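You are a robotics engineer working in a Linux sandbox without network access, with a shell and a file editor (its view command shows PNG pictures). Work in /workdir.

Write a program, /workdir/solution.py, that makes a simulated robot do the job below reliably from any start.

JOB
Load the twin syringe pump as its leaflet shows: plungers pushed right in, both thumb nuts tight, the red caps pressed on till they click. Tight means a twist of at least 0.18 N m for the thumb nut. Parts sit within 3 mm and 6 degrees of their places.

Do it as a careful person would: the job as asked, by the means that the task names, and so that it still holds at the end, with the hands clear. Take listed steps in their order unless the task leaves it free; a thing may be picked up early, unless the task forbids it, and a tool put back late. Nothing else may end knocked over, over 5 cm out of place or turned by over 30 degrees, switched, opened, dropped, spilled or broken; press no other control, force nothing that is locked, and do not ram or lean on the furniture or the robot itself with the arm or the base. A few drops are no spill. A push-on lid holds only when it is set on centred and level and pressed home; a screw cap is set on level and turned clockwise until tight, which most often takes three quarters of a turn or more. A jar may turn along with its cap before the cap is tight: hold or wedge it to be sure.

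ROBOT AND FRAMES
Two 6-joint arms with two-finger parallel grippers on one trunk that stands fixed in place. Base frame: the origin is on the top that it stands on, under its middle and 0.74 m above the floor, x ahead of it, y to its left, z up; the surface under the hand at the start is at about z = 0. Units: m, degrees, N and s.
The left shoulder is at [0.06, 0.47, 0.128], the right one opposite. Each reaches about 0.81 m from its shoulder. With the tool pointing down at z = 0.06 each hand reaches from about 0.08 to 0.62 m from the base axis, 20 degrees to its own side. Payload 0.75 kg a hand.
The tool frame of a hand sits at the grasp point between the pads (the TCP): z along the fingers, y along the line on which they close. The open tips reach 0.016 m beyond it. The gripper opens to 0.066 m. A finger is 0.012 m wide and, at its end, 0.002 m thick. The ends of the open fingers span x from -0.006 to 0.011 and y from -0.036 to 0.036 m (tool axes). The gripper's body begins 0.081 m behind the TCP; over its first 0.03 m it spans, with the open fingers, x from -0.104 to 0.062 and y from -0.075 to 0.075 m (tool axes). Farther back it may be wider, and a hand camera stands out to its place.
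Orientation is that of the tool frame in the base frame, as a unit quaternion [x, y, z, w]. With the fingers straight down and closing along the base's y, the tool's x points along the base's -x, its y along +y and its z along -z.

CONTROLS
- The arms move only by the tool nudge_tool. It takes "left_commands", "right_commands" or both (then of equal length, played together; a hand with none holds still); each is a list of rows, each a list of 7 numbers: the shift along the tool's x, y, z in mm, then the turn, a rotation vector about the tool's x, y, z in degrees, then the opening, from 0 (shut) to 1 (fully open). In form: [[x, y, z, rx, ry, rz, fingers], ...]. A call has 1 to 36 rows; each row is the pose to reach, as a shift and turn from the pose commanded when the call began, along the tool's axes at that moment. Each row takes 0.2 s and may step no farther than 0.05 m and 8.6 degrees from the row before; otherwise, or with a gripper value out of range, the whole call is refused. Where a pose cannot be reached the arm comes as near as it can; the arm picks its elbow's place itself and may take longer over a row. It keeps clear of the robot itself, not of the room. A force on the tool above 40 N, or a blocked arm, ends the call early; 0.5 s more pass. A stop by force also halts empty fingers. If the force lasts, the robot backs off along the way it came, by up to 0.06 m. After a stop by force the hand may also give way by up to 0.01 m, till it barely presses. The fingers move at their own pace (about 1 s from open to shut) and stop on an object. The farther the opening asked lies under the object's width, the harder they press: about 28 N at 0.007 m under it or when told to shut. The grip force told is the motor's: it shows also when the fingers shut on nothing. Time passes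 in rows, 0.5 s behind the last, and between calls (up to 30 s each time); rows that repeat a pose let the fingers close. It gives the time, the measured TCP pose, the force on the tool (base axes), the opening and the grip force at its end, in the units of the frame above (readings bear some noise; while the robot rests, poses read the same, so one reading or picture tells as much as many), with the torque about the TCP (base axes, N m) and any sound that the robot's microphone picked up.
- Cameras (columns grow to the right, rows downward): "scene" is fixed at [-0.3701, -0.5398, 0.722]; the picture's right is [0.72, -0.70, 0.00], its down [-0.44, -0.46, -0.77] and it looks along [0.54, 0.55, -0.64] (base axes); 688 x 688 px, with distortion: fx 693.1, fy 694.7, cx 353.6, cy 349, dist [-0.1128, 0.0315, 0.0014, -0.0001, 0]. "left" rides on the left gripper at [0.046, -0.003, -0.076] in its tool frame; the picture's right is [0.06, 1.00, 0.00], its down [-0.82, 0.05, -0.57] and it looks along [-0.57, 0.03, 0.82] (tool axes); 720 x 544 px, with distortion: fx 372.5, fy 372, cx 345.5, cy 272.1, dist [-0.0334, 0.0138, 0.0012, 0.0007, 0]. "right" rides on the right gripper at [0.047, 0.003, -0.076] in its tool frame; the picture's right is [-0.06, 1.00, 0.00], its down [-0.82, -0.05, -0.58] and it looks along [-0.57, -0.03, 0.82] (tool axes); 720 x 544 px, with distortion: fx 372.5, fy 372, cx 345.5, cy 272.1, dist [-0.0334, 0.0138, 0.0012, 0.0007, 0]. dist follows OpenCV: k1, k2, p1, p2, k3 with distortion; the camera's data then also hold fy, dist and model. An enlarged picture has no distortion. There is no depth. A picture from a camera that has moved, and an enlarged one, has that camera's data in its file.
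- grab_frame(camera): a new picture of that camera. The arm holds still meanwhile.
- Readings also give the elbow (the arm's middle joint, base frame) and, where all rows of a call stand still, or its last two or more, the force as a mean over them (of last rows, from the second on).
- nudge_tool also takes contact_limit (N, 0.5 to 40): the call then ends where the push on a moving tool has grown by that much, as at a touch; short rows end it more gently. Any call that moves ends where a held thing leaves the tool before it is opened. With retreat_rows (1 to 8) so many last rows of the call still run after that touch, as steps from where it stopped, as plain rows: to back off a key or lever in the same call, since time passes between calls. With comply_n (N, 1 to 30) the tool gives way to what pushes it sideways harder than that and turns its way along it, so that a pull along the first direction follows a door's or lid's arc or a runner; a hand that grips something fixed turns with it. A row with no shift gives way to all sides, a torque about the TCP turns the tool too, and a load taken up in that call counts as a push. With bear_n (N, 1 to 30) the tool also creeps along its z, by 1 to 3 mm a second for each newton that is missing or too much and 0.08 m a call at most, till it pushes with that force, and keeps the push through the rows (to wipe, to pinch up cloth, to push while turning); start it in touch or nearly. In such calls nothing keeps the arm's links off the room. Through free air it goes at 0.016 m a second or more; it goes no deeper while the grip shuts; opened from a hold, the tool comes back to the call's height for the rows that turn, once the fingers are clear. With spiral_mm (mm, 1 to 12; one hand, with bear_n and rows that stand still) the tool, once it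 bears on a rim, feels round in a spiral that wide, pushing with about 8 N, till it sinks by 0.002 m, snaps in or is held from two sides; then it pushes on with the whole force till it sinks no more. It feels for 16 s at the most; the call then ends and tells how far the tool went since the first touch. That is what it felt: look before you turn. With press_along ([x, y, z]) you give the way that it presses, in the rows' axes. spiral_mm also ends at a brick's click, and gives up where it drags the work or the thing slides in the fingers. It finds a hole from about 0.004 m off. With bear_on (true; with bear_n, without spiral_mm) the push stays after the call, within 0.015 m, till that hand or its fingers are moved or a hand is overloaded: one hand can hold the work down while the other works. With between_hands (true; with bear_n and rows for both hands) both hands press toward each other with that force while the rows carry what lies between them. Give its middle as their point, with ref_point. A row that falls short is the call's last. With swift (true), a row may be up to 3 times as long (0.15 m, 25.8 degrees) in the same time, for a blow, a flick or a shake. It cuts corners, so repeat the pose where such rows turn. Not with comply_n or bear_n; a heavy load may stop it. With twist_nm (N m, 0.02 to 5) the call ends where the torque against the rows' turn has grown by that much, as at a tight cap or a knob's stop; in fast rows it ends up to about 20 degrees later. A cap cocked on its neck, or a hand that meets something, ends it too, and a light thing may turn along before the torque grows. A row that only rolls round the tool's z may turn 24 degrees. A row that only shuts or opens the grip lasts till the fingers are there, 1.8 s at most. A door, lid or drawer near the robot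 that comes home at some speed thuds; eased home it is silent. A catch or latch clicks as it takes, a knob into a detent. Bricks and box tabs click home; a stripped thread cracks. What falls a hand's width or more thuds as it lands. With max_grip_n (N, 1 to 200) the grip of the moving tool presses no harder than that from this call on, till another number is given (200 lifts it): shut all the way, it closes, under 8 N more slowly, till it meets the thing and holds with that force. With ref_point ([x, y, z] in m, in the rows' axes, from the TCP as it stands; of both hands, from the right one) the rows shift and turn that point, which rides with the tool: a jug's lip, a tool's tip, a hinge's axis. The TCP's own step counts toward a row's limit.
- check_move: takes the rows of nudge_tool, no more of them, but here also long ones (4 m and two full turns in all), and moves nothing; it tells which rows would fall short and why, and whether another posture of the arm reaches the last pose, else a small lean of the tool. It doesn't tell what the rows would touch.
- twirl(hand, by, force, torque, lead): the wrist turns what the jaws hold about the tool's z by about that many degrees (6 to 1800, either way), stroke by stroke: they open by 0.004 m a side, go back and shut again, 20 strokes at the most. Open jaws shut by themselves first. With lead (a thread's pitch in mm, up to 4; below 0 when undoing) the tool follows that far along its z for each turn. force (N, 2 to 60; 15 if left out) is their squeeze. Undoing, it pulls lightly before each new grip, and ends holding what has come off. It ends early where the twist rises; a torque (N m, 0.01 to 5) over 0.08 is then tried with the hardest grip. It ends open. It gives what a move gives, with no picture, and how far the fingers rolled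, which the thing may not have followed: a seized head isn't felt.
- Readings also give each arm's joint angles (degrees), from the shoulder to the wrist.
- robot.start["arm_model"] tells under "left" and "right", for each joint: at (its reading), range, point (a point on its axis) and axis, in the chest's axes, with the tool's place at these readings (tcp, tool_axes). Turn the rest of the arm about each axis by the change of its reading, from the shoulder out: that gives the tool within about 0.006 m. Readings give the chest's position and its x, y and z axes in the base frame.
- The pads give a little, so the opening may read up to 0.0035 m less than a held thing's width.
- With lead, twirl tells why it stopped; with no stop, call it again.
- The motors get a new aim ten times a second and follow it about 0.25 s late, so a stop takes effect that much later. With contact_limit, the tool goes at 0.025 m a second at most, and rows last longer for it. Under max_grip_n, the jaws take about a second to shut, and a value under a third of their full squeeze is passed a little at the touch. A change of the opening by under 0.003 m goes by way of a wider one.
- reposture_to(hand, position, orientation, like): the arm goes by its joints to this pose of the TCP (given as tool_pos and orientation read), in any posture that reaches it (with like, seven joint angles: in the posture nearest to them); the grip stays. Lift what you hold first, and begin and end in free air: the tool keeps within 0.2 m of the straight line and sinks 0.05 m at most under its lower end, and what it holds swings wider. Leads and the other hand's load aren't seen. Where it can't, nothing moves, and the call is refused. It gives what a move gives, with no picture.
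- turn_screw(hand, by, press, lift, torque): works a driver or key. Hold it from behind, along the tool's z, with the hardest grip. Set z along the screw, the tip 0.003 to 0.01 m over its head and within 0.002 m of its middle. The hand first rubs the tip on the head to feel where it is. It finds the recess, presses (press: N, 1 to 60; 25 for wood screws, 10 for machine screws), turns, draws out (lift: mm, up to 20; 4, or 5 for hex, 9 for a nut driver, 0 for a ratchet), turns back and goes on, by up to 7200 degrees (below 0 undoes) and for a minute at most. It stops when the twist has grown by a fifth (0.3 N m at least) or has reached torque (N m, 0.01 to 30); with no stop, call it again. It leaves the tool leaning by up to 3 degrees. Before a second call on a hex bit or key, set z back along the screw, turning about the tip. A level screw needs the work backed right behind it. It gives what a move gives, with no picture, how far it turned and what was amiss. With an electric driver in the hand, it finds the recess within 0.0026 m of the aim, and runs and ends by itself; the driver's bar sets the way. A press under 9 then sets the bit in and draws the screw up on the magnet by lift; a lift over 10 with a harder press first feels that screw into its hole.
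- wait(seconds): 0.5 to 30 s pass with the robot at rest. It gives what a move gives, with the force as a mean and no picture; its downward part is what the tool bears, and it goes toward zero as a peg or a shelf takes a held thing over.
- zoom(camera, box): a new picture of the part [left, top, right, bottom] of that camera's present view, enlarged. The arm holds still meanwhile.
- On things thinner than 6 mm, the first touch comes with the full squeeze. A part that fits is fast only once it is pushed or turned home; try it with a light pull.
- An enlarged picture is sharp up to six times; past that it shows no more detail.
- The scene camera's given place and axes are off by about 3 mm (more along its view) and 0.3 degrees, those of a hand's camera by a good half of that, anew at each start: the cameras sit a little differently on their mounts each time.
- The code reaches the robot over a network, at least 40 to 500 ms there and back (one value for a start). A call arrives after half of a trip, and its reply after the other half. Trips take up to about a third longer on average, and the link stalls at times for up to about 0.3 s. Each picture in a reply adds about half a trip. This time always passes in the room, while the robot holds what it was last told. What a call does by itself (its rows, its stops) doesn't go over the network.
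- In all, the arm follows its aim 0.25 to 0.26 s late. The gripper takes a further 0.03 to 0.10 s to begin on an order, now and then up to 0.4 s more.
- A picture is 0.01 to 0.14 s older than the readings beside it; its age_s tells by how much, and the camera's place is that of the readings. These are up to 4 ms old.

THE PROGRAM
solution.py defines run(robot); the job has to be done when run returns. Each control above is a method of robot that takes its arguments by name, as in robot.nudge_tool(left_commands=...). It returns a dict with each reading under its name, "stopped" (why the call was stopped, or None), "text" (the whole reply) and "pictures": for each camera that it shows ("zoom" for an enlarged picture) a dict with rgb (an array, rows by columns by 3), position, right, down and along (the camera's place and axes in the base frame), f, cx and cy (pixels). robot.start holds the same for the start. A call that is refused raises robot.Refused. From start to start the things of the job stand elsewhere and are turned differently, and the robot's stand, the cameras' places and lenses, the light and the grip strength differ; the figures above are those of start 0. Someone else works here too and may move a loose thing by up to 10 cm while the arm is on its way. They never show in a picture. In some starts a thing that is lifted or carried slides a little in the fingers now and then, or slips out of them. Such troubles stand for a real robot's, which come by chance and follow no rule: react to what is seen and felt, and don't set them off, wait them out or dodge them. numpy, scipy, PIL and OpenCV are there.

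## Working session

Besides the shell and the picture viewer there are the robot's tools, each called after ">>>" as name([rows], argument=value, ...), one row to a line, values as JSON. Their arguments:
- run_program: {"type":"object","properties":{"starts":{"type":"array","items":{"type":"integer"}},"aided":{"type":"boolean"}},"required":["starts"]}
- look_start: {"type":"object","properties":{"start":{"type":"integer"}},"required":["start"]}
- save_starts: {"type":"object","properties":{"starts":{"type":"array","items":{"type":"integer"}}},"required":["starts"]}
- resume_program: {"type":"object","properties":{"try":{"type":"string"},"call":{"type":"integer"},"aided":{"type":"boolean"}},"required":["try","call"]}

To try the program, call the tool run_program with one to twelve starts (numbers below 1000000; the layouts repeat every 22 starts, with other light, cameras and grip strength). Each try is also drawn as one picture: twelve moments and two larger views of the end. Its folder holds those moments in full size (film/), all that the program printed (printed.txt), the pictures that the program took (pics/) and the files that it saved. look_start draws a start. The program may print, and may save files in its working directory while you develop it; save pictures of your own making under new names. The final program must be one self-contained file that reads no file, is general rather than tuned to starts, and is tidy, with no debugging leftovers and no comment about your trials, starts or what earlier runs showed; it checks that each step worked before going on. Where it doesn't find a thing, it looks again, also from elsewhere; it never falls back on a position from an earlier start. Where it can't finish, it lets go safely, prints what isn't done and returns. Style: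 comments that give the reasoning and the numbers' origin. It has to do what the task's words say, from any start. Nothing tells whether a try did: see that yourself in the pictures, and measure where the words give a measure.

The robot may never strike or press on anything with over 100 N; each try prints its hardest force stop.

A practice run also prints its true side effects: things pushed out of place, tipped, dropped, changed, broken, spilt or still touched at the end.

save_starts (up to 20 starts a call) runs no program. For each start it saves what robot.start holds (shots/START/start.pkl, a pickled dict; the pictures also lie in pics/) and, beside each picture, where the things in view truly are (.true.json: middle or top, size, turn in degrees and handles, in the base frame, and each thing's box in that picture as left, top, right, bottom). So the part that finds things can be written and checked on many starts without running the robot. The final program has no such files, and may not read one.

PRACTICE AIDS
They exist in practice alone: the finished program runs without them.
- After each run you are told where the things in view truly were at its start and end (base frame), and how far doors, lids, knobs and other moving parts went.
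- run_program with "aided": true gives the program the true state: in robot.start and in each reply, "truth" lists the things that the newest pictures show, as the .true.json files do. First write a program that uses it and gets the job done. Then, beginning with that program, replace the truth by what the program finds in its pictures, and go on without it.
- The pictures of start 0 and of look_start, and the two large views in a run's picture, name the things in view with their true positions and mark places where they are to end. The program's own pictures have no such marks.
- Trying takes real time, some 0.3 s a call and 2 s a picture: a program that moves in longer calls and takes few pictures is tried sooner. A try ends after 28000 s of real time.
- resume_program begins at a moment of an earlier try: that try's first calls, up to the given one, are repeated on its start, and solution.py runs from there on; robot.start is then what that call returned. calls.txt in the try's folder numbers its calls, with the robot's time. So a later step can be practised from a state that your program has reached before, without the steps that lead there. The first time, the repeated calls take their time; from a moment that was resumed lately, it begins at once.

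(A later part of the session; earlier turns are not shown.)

```bash
cd /workdir; tail -32 src/20_models.py; head -12 src/30_vision.py; cat src/35_belief.py src/40_arm.py
```

```text
    'clamp bar', [box('orange', -47.9, 47.9, -7.9, 7.9, 0, 8.2), box('hole', -10.6, 10.6, -4.7, 4.7, -.02, 8.22)],
    [box('orange', x, x + 24, -8, 8, 0, 8.2) for x in range(-48, 48, 24)],
    [np.eye(4), spin(X, 90)], [np.eye(4), spin(Z, 180), flipped(X, 8.2), flipped(Y, 8.2)],
    [(16, pinch((x, 0, 4), 2.5, ALONG, LEANS)) for x in (0, 22, 41)]
    + [(8.2, spin(X, 90) @ pinch((x, 4.1, 0), 1, ALONG, LEANS)) for x in (18, 41)],
    [spin(X, 50), spin(X, -50)])  # it falls flat from up to 63 degrees
YOKE = Part(
    'yoke', [box('green', -52, 52, -13.9, 14.8, 0, 34.6), box('green', -52, 52, 14.8, 29.9, 29.1, 34.6),
             box('black', -4.7, 4.7, -9.7, 9.7, -.02, 34.62)]
    + [box('green', *x, 24.6, 29.9, 0, 29.1) for x in ((-52, -43.4), (-24.7, 24.7), (43.4, 52))],
    [box('green', x, x + 26, -14, 30, 0, 34.6) for x in range(-52, 52, 26)],
    [np.eye(4), spin(X, 180), spin(X, 90), spin(X, -90), spin(Y, 90), spin(Y, -90)], [np.eye(4)],
    [(44, pinch((0, 8, 19), 4, ALONG, LEANS))] + [(44, pinch((x, 8, 17), 4, ALONG, ALL_ROUND)) for x in (-45, -18, 18, 45)]
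    + [(34.6, spin(X, 90) @ pinch((x, 17.3, -4), 4, ALONG, ALL_ROUND)) for x in (-45, -18, 18, 45)],
    [spin(Y, 90), spin(Y, -90)])  # standing on an end, it can be taken across either pair of sides
NUT = Part(  # held on the wrist's axis
    'thumb nut', [turned('knurled', [(4, 12.7), (14, 12.7)], 'z'), turned('dark', [(0, 6.5), (4, 6.5)], 'z'),
                  turned('black', [(-.02, 3.3), (14.02, 3.3)], 'z', sides=16)],
    [turned('dark', [(0, 13), (14, 13)], 'z', sides=8)],
    [np.eye(4), spin(X, 90), spin(X, 180)], [spin(Z, a) for a in range(0, 360, 15)],
    [(26, pinch((0, 0, 7), 4, (0,), (0,)) @ shift(2 * MM * X)), (26, pinch((0, 0, 9), 3, (0,), ALL_ROUND))],
    [spin(X, 45), spin(X, 100)])  # it falls flat from up to 70 degrees


def finger_solids(opening):
    """The two fingers in the tool's frame; the first of each three is its pointed end."""
    h = opening / MM / 2 - 0.15
    sections = [rectangle(-2, 8, h, h + 1.6, 16), rectangle(-15.7, 15.8, h + 3.8, h + 17.2, -22),
                rectangle(-30, 22, h + 7.8, h + 34, -62), rectangle(-10, 22, h + 10, h + 40, -38),
                rectangle(-30, 25, h + 8, h + 40, -64)]
    return [Solid('black', sections[a] * [1, side, 1], sections[b] * [1, side, 1])
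            for side in (1, -1) for a, b in ((0, 1), (1, 2), (3, 4))]
# ----------------------------------------------------------------------------------------------
# Vision: the models' edges are projected into a picture and pulled onto the edges found there.
# ----------------------------------------------------------------------------------------------

# Brightness and two colour differences. Shading changes brightness most, so colour counts more.
CHANNELS = np.array([[.33, .33, .33], [1.5, -1.5, 0], [-.75, -.75, 1.5]], np.float32)
COLOURS = np.array([CHANNELS @ (rgb or (0, 0, 0)) for rgb in PAINTS.values()])
PLAIN = np.array([rgb is not None for rgb in PAINTS.values()])
PAINT_INDEX = {paint: i for i, paint in enumerate(PAINTS)}


class Picture:
# ----------------------------------------------------------------------------------------------
# Belief: one Kalman filter holds the errors of both arms, of the cameras and of every pose.
# The arms truly lie degrees from their readings, so only what a picture shows of two things
# together is exact; the filter's covariance carries that from one picture to the next move.
# ----------------------------------------------------------------------------------------------

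class Belief:
    def __init__(self):
        self.covariance, self.members = np.zeros((0, 0)), []

    def enrol(self, member, size):
        self.members.append(member)
        self.covariance = np.pad(self.covariance, (0, size))
        return slice(len(self.covariance) - size, len(self.covariance))

    def reset(self, slot, doubt):
        self.covariance[slot] = self.covariance[:, slot] = 0
        self.covariance[slot, slot] = doubt

    def gain(self, slopes):
        """How the state follows the standard normal unknowns that span these functions of it."""
        variances, axes = np.linalg.eigh(slopes @ self.covariance @ slopes.T)
        open_ = variances > 1e-10
        return self.covariance @ slopes.T @ axes[:, open_] / np.sqrt(variances[open_])

    def correct(self, change):
        for member in self.members:
            member.correct(change[member.slot])

    def narrow(self, gain, remaining):
        self.covariance -= gain @ (np.eye(len(remaining)) - remaining) @ gain.T

    def observe(self, slope, surprise, noise):
        """Takes in one number that is `surprise` more than the state predicts."""
        shared = self.covariance @ slope
        gain = shared / (slope @ shared + noise ** 2)
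        self.correct(gain * surprise)
        self.covariance -= np.outer(gain, shared)


class Body:
    """An uncertain pose, in the base frame or in that of a parent: a hand, or the pump."""

    def __init__(self, belief, name, shape=None):
        self.belief, self.name, self.shape = belief, name, shape
        self.slot = belief.enrol(self, 6)
        self.local = self.parent = None

    @property
    def found(self):
        return self.local is not None and (self.parent is None or self.parent.found)

    def put(self, pose, doubt, parent=None):
        """Starts anew from this pose in the base frame; the doubt is in its own axes."""
        self.local, self.parent = inv(parent.pose()) @ pose if parent else pose, parent
        self.belief.reset(self.slot, doubt)

    def lose(self):
        self.local = self.parent = None

    def loosen(self, doubt):
        self.belief.covariance[self.slot, self.slot] += doubt

    def pose(self):
        return self.parent.pose() @ self.local if self.parent else self.local

    def middle(self):
        return apply(self.pose(), self.shape.middle)

    def slope(self):
        """The twist of this pose for each unit of the filter's state."""
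        slope = np.zeros((6, len(self.belief.covariance)))
        if self.parent:
            slope += adjoint(inv(self.local)) @ self.parent.slope()
        slope[:, self.slot] += np.eye(6)
        return slope

    def correct(self, change):
        if self.local is not None:
            self.local = self.local @ from_twist(change)


def lying(pose, slide, turn, rock=0.5):
    """The doubt of a pose that may slide (mm) and turn (degrees) on what bears it."""
    own = adjoint(frame(pose[:3, :3].T))
    return own @ spread([slide, slide, rock], [rock, rock, turn]) @ own.T
# ----------------------------------------------------------------------------------------------
# The arms.
# ----------------------------------------------------------------------------------------------

# Links in m, from the robot's arm model: the upper arm runs 0.3 up and 0.06 ahead to the elbow.
UPPER_ARM, CRANK, FOREARM, HAND = np.hypot(.06, .3), np.degrees(np.arctan2(.06, .3)), 0.3, 0.2
# The joints' ranges less a few degrees. Near 0 the wrist's pitch is singular, so it stays above 15.
LOWEST, HIGHEST = np.array([-170, -98, 30, -170, 15, -168]), np.array([170, 66, 168, 170, 120, 168])
FULL_OPENING = 0.066
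# N m a degree with which each joint's motor pulls toward its aim.
STIFFNESS = np.array([0.75, 4.6, 4.0, 1.35, 0.65, 0.2])
# What the joints' true angles differ from their readings by: a part that stays for the whole start
# (degrees, then m of the shoulder's place), and a part that changes with the posture.
LASTING = np.r_[1.2, 1.2, 1.2, 2.5, 2.5, 2.5, 3 * MM, 3 * MM, 2 * MM]
PASSING = np.r_[.3, .3, .3, .7, .7, .7, 1.5 * MM, 1.5 * MM, 1.5 * MM]


class Trouble(Exception):
    """A step did not go as meant; the text says what was seen or felt."""


class Arm:
    """One arm: its kinematics, its errors in the filter, and moves that allow for its friction.

    Joint angles are six, in degrees, each positive about its own axis.
    """

    found = True

    def __init__(self, robot, belief, name):
        self.robot, self.belief, self.name = robot, belief, name
        self.shoulder = np.array([0.06, 0.47 if name == 'left' else -0.47, 0.128])
        self.slot, self.errors = belief.enrol(self, 18), np.zeros(18)
        belief.reset(self.slot, np.diag(np.r_[LASTING, PASSING] ** 2))
        self.sounds = []
        self.note(robot.start)
        self.aim, self.looked_at = self.angles, self.angles
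        self.play = np.zeros(6)
        self.fingers = min(self.opening / FULL_OPENING, 1)
        self.load = self.width = self.source = None  # the part held, its width there, and where it lay
        self.eye = Body(belief, name)
        self.mount, self.pictures = inv(self.read) @ Picture(robot.start['pictures'][name]).given, 0
        self.eye.put(self.pose() @ self.mount, spread(1.8, 0.25), self)

    def forward(self, q):
        elbow = shift(self.shoulder) @ spin(Z, q[0]) @ spin(Y, q[1]) @ shift([.06, 0, .3])
        wrist = elbow @ spin(Y, q[2]) @ shift(FOREARM * Z)
        return wrist @ spin(Z, q[3]) @ spin(Y, q[4]) @ spin(Z, q[5]) @ shift(HAND * Z)

    def inverse(self, poses):
        """Joint angles for one pose or many, elbow up; beyond reach the elbow is left straight."""
        wrist = poses[..., :3, 3] - HAND * poses[..., :3, 2] - self.shoulder
        out, up = np.hypot(wrist[..., 0], wrist[..., 1]), wrist[..., 2]
        bend = np.arccos(np.clip((out ** 2 + up ** 2 - UPPER_ARM ** 2 - FOREARM ** 2)
                                 / (2 * UPPER_ARM * FOREARM), -1, 1))
        yaw = np.arctan2(wrist[..., 1], wrist[..., 0])
        lean = np.arctan2(out, up) - np.arctan2(FOREARM * np.sin(bend), UPPER_ARM + FOREARM * np.cos(bend))
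        forearm = Rotation.from_euler('ZY', np.stack([yaw, lean + bend], -1)).as_matrix()
        W = np.swapaxes(forearm, -1, -2) @ poses[..., :3, :3]
        q = [yaw, lean, bend, np.arctan2(W[..., 1, 2], W[..., 0, 2]), np.arccos(np.clip(W[..., 2, 2], -1, 1)),
             np.arctan2(W[..., 2, 1], -W[..., 2, 0])]
        return np.degrees(np.stack(q, -1)) + [0, -CRANK, CRANK, 0, 0, 0]

    def note(self, reply):
        self.reply = reply
        turn = Rotation.from_quat(reply[self.name + '_orientation']).as_matrix()
        self.read = frame(turn, reply[self.name + '_tool_pos'])
        self.angles = self.inverse(self.read)
        self.opening = reply[self.name + '_opening']
        self.force = np.array(reply[self.name + '_force'])
        for line in reply['text'].splitlines():
            if line.startswith('heard:'):
                self.sounds += re.findall('snap|pop', line)

    def pose(self, angles=None):
        """Where the tool truly is at these readings, as far as is known."""
        error = self.errors[:9] + self.errors[9:]
        return shift(error[6:]) @ self.forward((self.angles if angles is None else angles) + error[:6])

    def angles_for(self, poses):
        """The readings at which the tool truly is at these poses."""
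        error = self.errors[:9] + self.errors[9:]
        return self.inverse(shift(-error[6:]) @ poses) - error[:6]

    def reaches(self, poses):
        q = self.angles_for(poses)
        return np.all((q > LOWEST) & (q < HIGHEST), -1)

    def forearms(self, poses):
        """Points along the forearm for each of these tool poses."""
        yaw, lean = np.radians(self.angles_for(poses)[:, :2] + [0, CRANK]).T
        elbow = self.shoulder + UPPER_ARM * np.c_[np.sin(lean) * np.cos(yaw), np.sin(lean) * np.sin(yaw), np.cos(lean)]
        return np.linspace(elbow, poses[:, :3, 3] - HAND * poses[:, :3, 2], 7, axis=1)

    def slope(self):
        own = np.kron(np.eye(2), self.pose()[:3, :3].T) @ np.c_[self.jacobian(np.zeros(3)), np.eye(6, 3)]
        slope = np.zeros((6, len(self.belief.covariance)))
        slope[:, self.slot] = np.tile(own, 2)
        return slope

    def correct(self, change):
        self.errors = self.errors + change

    def note_picture(self, picture):
        """Takes the readings from a picture's camera pose, and loosens the filter for the way since
        the last: the posture's share of the error is forgotten over about 60 degrees of travel."""
        # The camera's pose is given more finely than the tool's; where it sits is averaged over pictures.
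        self.pictures += 1
        self.mount = between(self.mount, inv(self.read) @ picture.given, 1 / self.pictures)
        self.angles = self.inverse(picture.given @ inv(self.mount))
        kept = np.exp(-(np.linalg.norm(self.angles - self.looked_at) + 0.5) / 60)
        passing, covariance = slice(self.slot.start + 9, self.slot.stop), self.belief.covariance
        covariance[passing] *= kept
        covariance[:, passing] *= kept
        covariance[passing, passing] += np.diag(PASSING ** 2) * (1 - kept ** 2)
        self.errors[9:] *= kept
        self.looked_at = self.angles

    def friction(self):
        """How far (degrees) each joint trails its aim, as measured on slow ramps up and down.

        The shoulder's grows with the weight that it bears, and so with the wrist's reach.
        """
        pose = self.pose()
        reach = np.hypot(*(pose[:3, 3] - HAND * pose[:3, 2] - self.shoulder)[:2])
        return np.array([0.33, max(1.5 * reach, 0.4), 0.45, 0.1, 0.1, 0.33])

    def send(self, aims, **options):
        """Sends joint aims as rows. Gives why the robot stopped them, or None."""
        aims = list(aims)
        while aims:
            start = self.forward(self.aim)
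            # A row's turn counts from the call's start, so a call has to end short of half a turn.
            turned = np.cumsum([apart(self.forward(a), self.forward(b))[1] for a, b in zip([self.aim] + aims, aims)])
            count = min((turned < 165).sum(), 36)
            batch, aims = aims[:count], aims[count:]
            steps = [step_between(start, self.forward(aim)) for aim in batch]
            rows = [[*map(float, np.r_[s[:3] / MM, np.degrees(s[3:]), self.fingers])] for s in steps]
            try:
                self.note(self.robot.nudge_tool(**{self.name + '_commands': rows}, **options))
            except self.robot.Refused as refusal:
                raise Trouble(f'the {self.name} arm refused a move: {refusal}') from None
            # A row that falls short ends the call as well, and the robot then aims at what it has reached.
            stopped = self.reply['stopped'] or ''.join(re.findall('out of reach.*', self.reply['text']))
            if stopped:
                self.aim, self.play = self.angles, np.zeros(6)
                return stopped
            self.aim = batch[-1]
        return None

    def follow(self, path):
        """Moves through these readings. A joint that turns back is first led across its friction."""
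        band, play, passed, aim, aims = 0.85 * self.friction(), self.play, self.angles, self.aim, []
        for angles in path:
            step = np.where(np.abs(angles - passed) > 0.03, angles - passed, 0)
            led = np.where(step > 0, np.maximum(play, band), np.where(step < 0, np.minimum(play, -band), play))
            aim, play, passed = aim + step + led - play, led, passed + step
            aims.append(aim)
        stopped = self.send(aims + aims[-1:] * (len(aims) > 2))
        if not stopped:
            short = np.abs(path[-1] - path[0]).max() < 4
            self.play = np.clip(play + short * (passed - self.angles), -1.5 * band, 1.5 * band)
        return stopped

    def travel(self, path):
        stopped = self.follow(path)
        if stopped:
            raise Trouble(f'the {self.name} arm was stopped on its way: {stopped}')

    def line(self, pose, pace=10 * MM):
        """Readings along the straight line from here to a pose, a row (0.2 s) apart."""
        here = self.pose()
        distance, turn = apart(here, pose)
        rows = int(max(distance / pace, turn / 3)) + 1
        return self.angles_for(np.array([between(here, pose, (k + 1) / rows) for k in range(rows)]))

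    def jacobian(self, point):
        """How a point of the tool shifts, and the tool turns (base axes), for a degree of each joint."""
        here = self.pose() @ shift(point)
        steps = [step_between(here, self.pose(self.angles + 0.01 * j) @ shift(point)) for j in np.eye(6)]
        return np.kron(np.eye(2), here[:3, :3]) @ np.transpose(steps) / 0.01

    def miss(self, pose, point, free):
        """The shift (base axes) that a point of the tool lacks; along `free` it counts a fifth."""
        miss = apply(pose, point) - apply(self.pose(), point)
        return miss - 0.8 * free * (miss @ free)

    def trim(self, pose, point, free):
        """A small correction. The big joints stick and then jump, so the wrist does what it can."""
        here = self.pose()
        lacking = np.r_[apply(pose, point) - apply(here, point), here[:3, :3] @ step_between(here, pose)[3:]]
        weights = np.eye(6) / np.radians(1)
        weights[:3, :3] = (np.eye(3) - 0.8 * np.outer(free, free)) / (0.3 * MM)
        slope = weights @ self.jacobian(point)
        reluctance = np.diag(1 / np.array([.15, .1, .15, 1, 1, 1]) ** 2)
        step = np.linalg.solve(slope.T @ slope + reluctance, slope.T @ weights @ lacking)
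        before, change = self.angles, step + self.lead(step, 0.7) - self.play
        stopped = self.send(np.linspace(self.aim, self.aim + change, 6)[1:])
        if stopped:
            raise Trouble(f'the {self.name} arm was stopped: {stopped}')
        band = 1.3 * self.friction()
        self.play = np.clip(self.play + change - (self.angles - before), -band, band)

    def lead(self, step, share):
        """The lead over their friction that the joints need for this step; a slight one asks less."""
        band = share * self.friction()
        full = np.where(step > 0, np.maximum(self.play, band), np.minimum(self.play, -band))
        return self.play + np.minimum(np.abs(step) / 0.08, 1) * (full - self.play)

    def settle(self, pose, within=1 * MM, point=np.zeros(3), free=np.zeros(3), tries=7):
        """Goes straight to a pose in free air, then corrects till a point of the tool is there.

        Each move scatters by about 1 mm, so the corrections go on till one happens to end well.
        """
        slack = self.aim - self.angles - self.play
        for _ in range(tries):
            distance, turn = apart(self.pose() @ shift(point), pose @ shift(point))
            if np.linalg.norm(self.miss(pose, point, free)) < within and turn < 0.6 + 0.4 * within / MM:
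                break
            if distance > 3.5 * MM or turn > 1:
                self.travel(self.line(pose))
            else:
                self.trim(pose, point, free)
            if self.borne(-Z, point, slack + self.play) > 8:  # it stands on something: this is as low as it gets
                say('   settle stands on something', self.miss(pose, point, free) * 1e3, self.force)
                self.relieve(slack)
                break

    def give(self, point):
        """The degrees by which each joint yields to a newton, or a newton metre, at a point of the tool."""
        return np.degrees(self.jacobian(point).T) / STIFFNESS[:, None]

    def borne(self, way, point, free_lag):
        """The force (N) that holds a point of the tool up along `way`.

        The reported force is mostly the big joints' friction (up to 20 N upward), so the load is
        reckoned from how much more the joints lag behind their aims than they do in free air.
        """
        # What each joint tells is blurred by its friction, by a seat's side forces (2 N, 0.1 N m) and
        # by the scatter of each call's aim, which is large in the joints of a stretched arm.
        give, scatter = self.give(point), np.linalg.inv(self.jacobian(np.zeros(3)))
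        blur = (np.diag(0.5 * self.friction() + 0.1) ** 2 + give * np.repeat([2, 0.1], 3) ** 2 @ give.T
                + scatter @ spread(0.7, 0.3) @ scatter.T)
        bend = give[:, :3] @ way
        weights = np.linalg.solve(blur, bend)
        return max(weights @ (self.aim - self.angles - free_lag) / (weights @ bend), self.force[2] - 20)

    def relieve(self, slack):
        self.send(np.linspace(self.aim, self.angles + slack, 4)[1:])
        self.play = np.zeros(6)

    def push(self, goal, way, force, point):
        """Moves along `way` to the pose `goal`, or till a point of the tool is held up with so many
        newtons, and then takes the load off. Gives the distance that was left."""
        def at(short):
            return self.angles_for(shift(-way * short) @ goal)

        def distance():
            return (apply(goal, point) - apply(self.pose(), point)) @ way
        left = aimed = distance()
        slack, lead = self.aim - self.angles - self.play, self.lead(at(left - 3 * MM) - at(left), 0.85)
        borne, heard, begun = 0, len(self.sounds), left
        while left > 0.5 * MM and borne < force and aimed > -0.03 and 'snap' not in self.sounds[heard:]:
            # Strides grow once the mouth of a seat is passed, and shrink with the load (about 1 N a mm).
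            aimed -= min(np.clip(0.6 * (begun - left), 3 * MM, 9 * MM), left + 0.5 * MM, (force + 1 - borne) * 0.8 * MM)
            # The soft wrist is led by what the load bends it.
            aim = at(aimed) + slack + lead + 0.8 * max(borne, 0) * (self.give(point)[:, :3] @ way) * [0, 0, 0, 1, 1, 1]
            if self.send(np.linspace(self.aim, aim, 5)[1:]):
                return distance()
            left, borne = distance(), self.borne(way, point, slack + lead)
            say('   push left %.1f borne %.1f' % (left * 1e3, borne), (apply(self.pose(), point) - apply(goal, point) + way * left) * 1e3, step_between(goal, self.pose())[3:] * 57.3, 'F', self.force)
        self.play = lead
        if borne > 2 and 'snap' not in self.sounds[heard:]:  # a pull of 1 N would undo a snap
            self.relieve(slack)
        return left

    def roll(self, degrees):
        """Turns the last joint alone; gives the torque (N m) that it then bears, friction included."""
        stopped = self.send(np.linspace(self.aim, self.aim + np.eye(6)[5] * degrees, int(abs(degrees) / 20) + 2)[1:])
        # Pads that slip round a tight nut count as a loss of the held thing; the torque tells the rest.
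        if stopped and 'left the tool' not in stopped:
            raise Trouble(f'the {self.name} wrist was stopped: {stopped}')
        self.play[5] = np.sign(degrees) * self.friction()[5]
        return -self.forward(self.angles)[:3, 2] @ self.reply[self.name + '_ft_torque']

    def holding(self):
        """Whether the fingers stand as wide as the load; their pads give by up to 3.5 mm."""
        return -0.006 < self.opening - self.width < 0.004

    def grip(self, opening, squeeze=200):
        self.fingers = float(np.clip(opening / FULL_OPENING, 0, 1))
        return self.send([self.aim] * 2, max_grip_n=squeeze)
```

```bash
cd /workdir; cat src/45_world.py; sed -n 1,170p src/50_plan.py
```

```text
# ----------------------------------------------------------------------------------------------
# The world: the things of the job, and looking at them.
# ----------------------------------------------------------------------------------------------

def slump(shape, pose, floor, most):
    """How far a part's middle rises, and it tips about x and y (rad, up to `most`), as it comes to rest."""
    points = apply(pose, probes(shape.solids, 0.004))
    x, y, _ = (points - apply(pose, shape.middle)).T
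    rise, *tilt = linprog([1, 0, 0], np.c_[-np.ones(len(x)), -y, x], points[:, 2] - floor(points),
                          bounds=[(None, None), (-most, most), (-most, most)]).x
    axis = (pose[:3, :3] @ shape.axis)[:2]
    return np.r_[rise, tilt - axis * (tilt @ axis)]


class World:
    def __init__(self, robot):
        self.robot, self.belief = robot, Belief()
        self.left, self.right = self.arms = [Arm(robot, self.belief, name) for name in ('left', 'right')]
        self.scene = Body(self.belief, 'scene')
        self.scene.put(Picture(robot.start['pictures']['scene']).given, spread([3, 3, 5], 0.3))
        self.things = [Body(self.belief, shape.name, shape) for shape in
                       FIXTURES + (BARREL, BARREL, PLUNGER, PLUNGER, BAR, YOKE, CAP, CAP, NUT, NUT)]
        self.pump, self.board = self.landmarks = self.things[:2]
        self.mat_end = -1.0  # its y, once the pump is found
        self.decoys = []  # places at which a closer look did not bear a find out

    def known(self, *shapes):
        return [thing for thing in self.things if thing.found and (not shapes or thing.shape in shapes)]

    def window(self, eye, points, closest):
        """The part of a camera's view that takes in these points, at most so much enlarged."""
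        lens = self.robot.start['pictures'][eye.name]
        size = np.array(np.shape(lens['rgb'])[1::-1], float)
        if points is None:
            return [0, 0, *map(int, size)]
        seen = apply(inv(eye.pose()), points)
        flat = np.clip(seen[:, :2] / np.maximum(seen[:, 2:], 0.01), -1, 1)
        flat *= 1 + lens['dist'][0] * (flat ** 2).sum(1, keepdims=True)
        pixels = np.clip(flat * lens['f'] + [lens['cx'], lens['cy']], 0, size)
        low, high = pixels.min(0), pixels.max(0)
        half = size / 2 * np.clip(((high - low + 60) / size).max(), 1 / closest, 1)
        centre = np.clip((low + high) / 2, half, size - half)
        return [int(v) for v in np.r_[centre - half, centre + half]]

    def picture(self, eye, points=None, closest=2.0):
        reply = self.robot.zoom(camera=eye.name, box=self.window(eye, points, closest))
        picture = Picture(reply['pictures']['zoom'])
        if eye.parent:
            eye.parent.note_picture(picture)
            picture.hide(finger_solids(eye.parent.opening), inv(eye.local), int(picture.f / 70))
        return picture

    def fit(self, picture, eye, things, others=()):
        """A fit of these things; the others only hide them and stand behind them."""
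        view = inv(eye.pose())
        bodies = list(things) + [other for other in others if other not in things]
        poses = [view @ body.pose() for body in bodies]
        seen_from = eye.slope()
        slopes = np.array([body.slope() - adjoint(inv(pose)) @ seen_from for body, pose in zip(bodies, poses)])
        gain = self.belief.gain(np.concatenate(slopes[:len(things)]))
        return Fit(picture, [(body.shape.solids, pose) for body, pose in zip(bodies, poses)], slopes @ gain), gain

    def adopt(self, fit, gain, eye, things):
        """Takes a fit into the filter. The second round mends what linearising left over."""
        self.belief.correct(gain @ fit.z)
        left = [step_between(inv(eye.pose()) @ thing.pose(), pose) for thing, (_, pose) in zip(things, fit.placed())]
        weights = np.tile([1, 1, 1, 0.05, 0.05, 0.05], len(things))
        moves = np.concatenate(fit.moves[:len(things)]) * weights[:, None]
        slack = np.eye(len(fit.z)) * (0.1 * MM) ** 2
        self.belief.correct(gain @ np.linalg.solve(moves.T @ moves + slack, moves.T @ (np.ravel(left) * weights)))
        self.belief.narrow(gain, fit.covariance)

    def match(self, picture, eye, things):
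        """Fits these things together; gives those that show where they were expected."""
        view = inv(eye.pose())
        others = [thing for thing in self.known() if picture.takes_in(thing.shape, view @ thing.pose())]
        things = [thing for thing in others if thing in things]
        while things:
            for thing in things:
                thing.loosen(lying(thing.pose(), 0.1, 0.05, 0.03) if thing.shape in FIXTURES else spread(0.2, 0.2))
            fit, gain = self.fit(picture, eye, things, others)
            fit.solve(list(range(len(things))))
            support = np.where(fit.count > 8, fit.support, 0)[:len(things)]
            if support.min() > 0.5:
                self.adopt(fit, gain, eye, things)
                break
            things.pop(support.argmin())
        for part in (thing for thing in things if thing.shape not in FIXTURES and thing.parent is not self.pump):
            if part.shape is YOKE:
                self.turn_yoke(picture, eye, part, others)
            if part.shape is NUT:
                self.turn_nut(picture, eye, part)
            self.ground(part)
        return things

    def turn_yoke(self, picture, eye, yoke, others):
        """The yoke has the same outline whichever way round it is; the edges within it tell the way."""
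        def merit(pose):
            bodies = [yoke] + [other for other in others if other is not yoke]
            fit = Fit(picture, [(body.shape.solids, inv(eye.pose()) @ (pose if body is yoke else body.pose()))
                                for body in bodies],
                      np.array([np.sqrt(spread(1.5, 1.5)) * (body is yoke) for body in bodies]))
            fit.refine([0], (10, 4))
            return fit.count[0] * (fit.support[0] - 0.7 * (1 - fit.support[0]))  # edges met, less those missed
        turned_round = [yoke.pose() @ YOKE.flip(axis) for axis in (X, Y, Z)]
        gains = np.array([merit(pose) for pose in turned_round]) - merit(yoke.pose())
        say('   flips', gains)
        if gains.max() > 7:
            yoke.put(turned_round[gains.argmax()], spread(1.5, 2), yoke.parent)

    def turn_nut(self, picture, eye, nut):
        """Across a nut's plain top the brightness varies by a tenth, across its hub's rim by a half."""
        pose = inv(eye.pose()) @ nut.pose()
        squareness = -unit(pose[:3, 3]) @ pose[:3, 2]  # 1 with the top toward the camera, -1 with the hub
        spokes = np.array([np.outer(np.linspace(4.6, 8.7, 10) * MM, rot(Z, a) @ X) for a in range(0, 360, 15)])
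        pixels = picture.project(apply(pose, spokes + NUT.middle * (1 + np.sign(squareness))))
        pixels = pixels[picture.shows(pixels).all(1)].astype(np.float32)
        if abs(squareness) > 0.5 and len(pixels) > 8 and picture.f * MM / pose[2, 3] > 1.7:
            brightness = cv2.remap(cv2.blur(picture.channels[..., 0], (3, 3)), pixels, None, cv2.INTER_LINEAR)
            varies = np.percentile(np.ptp(np.log(brightness + 0.02), axis=1), 60)
            say('   hub %.2f %.2f' % (squareness, varies))
            if varies > 0.35 if squareness > 0 else varies < 0.16:
                nut.put(nut.pose() @ NUT.flip(X), spread(2, 2), nut.parent)

    def ground(self, part):
        """Pictures tell distance and tilt badly, but a part lies as low as what is under it allows."""
        def slope():
            return np.kron(np.eye(2), part.pose()[:3, :3]) @ adjoint(shift(-part.shape.middle)) @ part.slope()
        if part.parent or apply(part.pose(), part.shape.corners)[:, 2].min() > 0.045:  # in a hand, or on the pump
            return
        room = Room(self, part)
        floor = room.floor()
        # At an edge the tilt depends on millimetres; by as much as it does, it is left to the next picture.
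        tilts = [slump(part.shape, shift(2 * MM * way) @ part.pose(), floor, 1)[1:] for way in (0 * X, X, -X, Y, -Y)]
        tilt, doubt = np.median(tilts, 0), min(np.ptp(tilts, axis=0).max(), 0.25)
        own = adjoint(frame(part.pose()[:3, :3].T, part.shape.middle))
        part.loosen(own @ spread([0, 0, 10 * doubt], np.degrees([doubt, doubt, 0]) / 2) @ own.T)
        if np.hypot(*tilt) < np.radians(15) + doubt:  # more means that it is wedged, or leans on something
            for row, turn in zip(slope()[3:], tilt):
                self.belief.observe(row, turn, np.radians(1) + doubt)
        gap = room.distance(apply(part.pose(), probes(part.shape.solids, 0.003))).min()
        say('   ground', part.name, np.degrees(tilt), '%.1f doubt %.0f' % (gap * 1e3, doubt * 57.3), 'up', part.pose()[2, :3] * 57.3)
        self.belief.observe(slope()[2], -gap, (1.5 + 10 * doubt) * MM)

    def look(self, eye, things, points=None, closest=2.0):
        return self.match(self.picture(eye, points, closest), eye, [*things, *self.landmarks])

    def calibrate(self, arm):
        """Finds how a hand camera sits on its mount, from the outlines of the fingers' ends."""
        reply = self.robot.zoom(camera=arm.name, box=self.window(arm.eye, None, 1))
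        ends = [solid for k, solid in enumerate(finger_solids(arm.opening)) if k % 3 == 0]
        slope = np.zeros((6, len(self.belief.covariance)))
        slope[:, arm.eye.slot] = -adjoint(arm.eye.local)
        gain = self.belief.gain(slope)
        picture = Picture(reply['pictures']['zoom'])
        rest = [solid for k, solid in enumerate(finger_solids(arm.opening)) if k % 3]
        picture.hide(rest, inv(arm.eye.local), 12)
        fit = Fit(picture, [(ends, inv(arm.eye.local))], (slope @ gain)[None])
        if fit.solve([0], good=0.6) > 0.35:
            self.belief.correct(gain @ fit.z)
            self.belief.narrow(gain, fit.covariance)
        return fit
# ----------------------------------------------------------------------------------------------
# Planning: which hand takes a part how, and by which way it gets there without touching anything.
# ----------------------------------------------------------------------------------------------

def probes(solids, spacing):
    """Points along the edges of these solids."""
    points = []
    for solid in solids:
        for a, b in solid.corners[solid.edges]:
            points.append(np.linspace(a, b, int(np.linalg.norm(b - a) / spacing) + 2))
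    return np.unique(np.concatenate(points).round(4), axis=0)


# The gripper's body is a cross: the fingers' rail, the camera, a housing opposite, the wrist behind.
GRIPPER = [box('black', -42, 42, -77, 77, -111, -75), box('black', 25, 68, -22, 22, -105, -63),
           box('black', -108, -30, -32, 32, -150, -85), turned('black', [(-200, 40), (-111, 40)], 'z', sides=6)]
GRIPPER_CORNERS = np.concatenate([solid.corners for solid in GRIPPER])
# The robot's own fixtures: the camera mast, leaning back from the origin, and an arm's foot.
MAST = [turned('black', [(0, 52), (30, 52)], 'z', sides=8),
        Solid('black', rectangle(-25, 25, -25, 25, 30), rectangle(-125, -75, -25, 25, 400))]
FOOT = [turned('black', [(0, 105), (20, 105)], 'z', sides=8), turned('black', [(20, 60), (160, 60)], 'z', sides=8)]
# Radius and height (m) of two cylinders about an arm's foot into which check_move lets no part of its hand.
KEEP_OUT = (0.111, 0.078), (0.06, 0.137)
# The bench beyond the mat's right end belongs to another job, whose things stand up to 90 mm high.
NEIGHBOUR = [box('dark', 220, 600, -400, -15, 0, 90)]

TABLE = np.array([[-0.12, -0.62], [0.62, 0.62]])  # the corners of what the hands can reach of it


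@functools.cache
def hand_model(opening):
    """The solids of a hand, and points on them that lie closest together at the fingertips."""
    fingers = finger_solids(opening)
    return fingers + GRIPPER, np.r_[probes(fingers[0::3], 0.008), probes(fingers[1::3] + fingers[2::3], 0.025),
                                    probes(GRIPPER, 0.035)]


class Room:
    """What a hand has to keep clear of, as things stand now."""

    def __init__(self, world, without=None, hands=()):
        self.placed = [(MAST, np.eye(4))] + [(FOOT, shift(arm.shoulder * [1, 1, 0])) for arm in world.arms]
        self.placed += [(NEIGHBOUR, shift(world.mat_end * Y))]
        self.placed += [(GRIPPER + finger_solids(arm.opening), arm.pose()) for arm in hands]
        self.placed += [(thing.shape.bulk, thing.pose()) for thing in world.known() if thing is not without]
        self.corners = np.concatenate([apply(pose, s.corners) for solids, pose in self.placed for s in solids])

    def distance(self, points, beyond=0.03):
        """How far each point is from the table or a thing; far ones just get `beyond`."""
        flat = points.reshape(-1, 3)
        distance = np.minimum(flat[:, 2], beyond)
        for solids, pose in self.placed:
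            local = apply(inv(pose), flat)
            corners = np.concatenate([solid.corners for solid in solids])
            near = np.flatnonzero(np.all((local > corners.min(0) - beyond) & (local < corners.max(0) + beyond), 1))
            for solid in solids if len(near) else ():
                distance[near] = np.minimum(distance[near], solid.distance(local[near]))
        return distance.reshape(points.shape[:-1])

    def floor(self):
        """A function that tells the height of what stands at points of the table."""
        cell = 2 * MM
        heights = np.zeros((np.ptp(TABLE, axis=0)[::-1] / cell).astype(int), np.float32)
        pieces = [apply(pose, solid.corners) for solids, pose in self.placed for solid in solids]
        for corners in sorted(pieces, key=lambda corners: corners[:, 2].max()):
            outline = cv2.convexHull(((corners[:, :2] - TABLE[0]) / cell).astype(np.int32))
            cv2.fillConvexPoly(heights, outline, corners[:, 2].max())

        def height(points):
            u = np.clip((points[..., :2] - TABLE[0]) / cell, 0, np.array(heights.shape[::-1]) - 1).astype(int)
            return heights[u[..., 1], u[..., 0]]
        return height

    def clearance(self, arm, tools, opening, load=None):
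        """The room to spare at each tool pose. The body needs 6 mm more than the fingertips."""
        solids, points = hand_model(round(opening, 3))
        x, y, z = np.moveaxis(apply(tools, points) - arm.shoulder * [1, 1, 0], -1, 0)
        from_foot = np.min([np.maximum(np.hypot(x, y) - radius, z - top) for radius, top in KEEP_OUT], (0, 2))
        margin = 6 * MM * np.clip(-points[:, 2] / 0.08, 0, 1)
        if load is not None:
            carried = apply(load.local, probes(load.shape.bulk, 0.012))
            points, margin = np.r_[points, carried], np.r_[margin, np.zeros(len(carried))]
        spare = np.minimum((self.distance(apply(tools, points)) - margin).min(1), from_foot - 8 * MM)
        spare = np.minimum(spare, self.distance(arm.forearms(tools), 0.07).min(1) - 0.04)
        near = np.linalg.norm(self.corners - tools[:, None, :3, 3], axis=2).min(0) < 0.17
        if near.any():
            corners = apply(np.linalg.inv(tools), self.corners[near])
            for solid in solids:
                spare = np.minimum(spare, solid.distance(corners).min(1) - 4 * MM * (solid in GRIPPER))
        return spare


def strain(arm, tools):
    """What speaks against each tool pose: a lean, a stretched or folded arm, a twisted wrist."""
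    cost = np.full(tools.shape[:-2], np.inf)
    down = (tools[..., 2, 2] < -0.45) & (np.abs(tools[..., 2, 1]) < 0.66)
    if down.any():
        T = tools[down]
        q = arm.angles_for(T)
        lean = np.degrees(np.arccos(np.minimum(-T[:, 2, 2], 1)))
        terms = [lean / 30, (lean / 35) ** 2, np.degrees(np.arcsin(T[:, 2, 1])) / 8,
                 np.maximum(65 - q[:, 2], 0) / 18, np.maximum(q[:, 2] - 150, 0) / 12,
                 np.maximum(45 - q[:, 4], 0) / 20, q[:, 5] / 130]
        cost[down] = np.where(np.all((q > LOWEST + 4) & (q < HIGHEST - 4), 1), np.square(terms).sum(0), np.inf)
    return cost


def stances(arm, room, tools, opening, approach):
    """The cost of each tool pose, counting the room on its approach. The first axis lists choices
    of which one is enough, so of very many poses only the least strained are checked."""
    cost = strain(arm, tools)
    cases = max(np.isfinite(cost).any(0).sum(), 1)
    np.put_along_axis(cost, np.argsort(cost, 0)[max(1000 // cases, 3):], np.inf, 0)
    for offset in approach:
        open_ = np.isfinite(cost)
        if open_.any():
            moved = shift(offset) @ tools[open_]
            spare = room.clearance(arm, moved, opening)
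            fine = (spare > -0.5 * MM) & arm.reaches(moved)
            cost[open_] += np.where(fine, np.maximum(1 - spare / (4 * MM), 0) ** 2, np.inf)
    return cost


FROM_ABOVE = [0 * Z, 0.025 * Z, 0.055 * Z]
RELAY_COST = 3  # as bad as a lean of 38 degrees
# How much wider than a part the fingers stand: to take it, to take it in a tight place, to let it go.
WIDE, TIGHT, LOOSE = 17 * MM, 6 * MM, 10 * MM

Hold = collections.namedtuple('Hold', 'cost arm grip twin opening')


def holds(world, room, shape, pose, count, gape, approach):
    """For each hand and each of a part's first `count` grips, the best way to hold it at this pose."""
    found = []
    for arm, width in itertools.product(world.arms, np.unique(shape.widths[:count])):
        grips = np.flatnonzero(shape.widths[:count] == width)
        costs = stances(arm, room, pose @ shape.twins[:, None] @ shape.grips[grips], width + gape, approach)
        found += [Hold(cost.min(), arm, grip, shape.twins[cost.argmin()], width + gape)
                  for grip, cost in zip(grips, costs.T) if np.isfinite(cost.min())]
    return found


def clear_spots(world, room, shape, lay, arms):
    """Poses in which a part lies free, in reach of these arms and well ahead of the mast."""
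    board, slab, usual = world.board.pose(), BOARD.solids[0], lay is shape.lays[0]
    grid = np.mgrid[0.1:0.4:0.015 if len(arms) > 1 else 0.03, -0.42:0.43:0.02].reshape(2, -1).T
    grid = grid[np.all([np.hypot(*(grid - arm.shoulder[:2]).T) < 0.62 for arm in arms], 0)]
    poses = np.array([shift([*place, 0]) @ spin(Z, yaw) for place in grid
                      for yaw in range(0, 360, 360 if shape is NUT and usual else 30)])
    outline = apply(lay, probes(shape.bulk, 0.015)) * [1, 1, 0]
    poses[slab.distance(apply(inv(board) @ poses, outline + 0.005 * Z)).max(1) < -0.004, 2, 3] = slab.corners[:, 2].max()
    if shape in (BAR, YOKE) and usual:  # long enough to lie across a pair of rails, between their notches
        poses = np.r_[poses, [board @ shift(np.array(place) * MM) @ spin(Z, yaw)
                              for place in ((-55, 90, 24.1), (50, 90, 25.1)) for yaw in (90, -90)]]
    # Taken 9 mm up, the outline is 9 mm from what bears it: nothing else may come nearer.
    return poses[room.distance(apply(poses, outline + 0.009 * Z)).min(1) > 0.008] @ lay


def most_upright(shape, lay, hold):
    """The tool poses of a hold that lean least as the part is laid in this way, and what that costs."""
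    tools = shape.twins @ shape.grips[hold.grip]
    lean = np.degrees(np.arccos(np.clip(-(lay @ tools)[:, 2, 2], -1, 1)))
    lean[apply(lay @ tools, GRIPPER_CORNERS)[..., 2].min(1) < 6 * MM] = np.inf  # it would touch the table
    return hold.cost + (lean.min() / 30) ** 2, hold, tools[lean <= lean.min() + 0.5]


def relay(world, room, shape, lay, ends, best):
    """The spot at which a hold of each of `ends` is easiest, if that costs less than `best`;
    gives the cost, the spot and the hold of the first end."""
    # Each end keeps its eight best grips. Strain is quickly told, so it sets the order of the spots.
```

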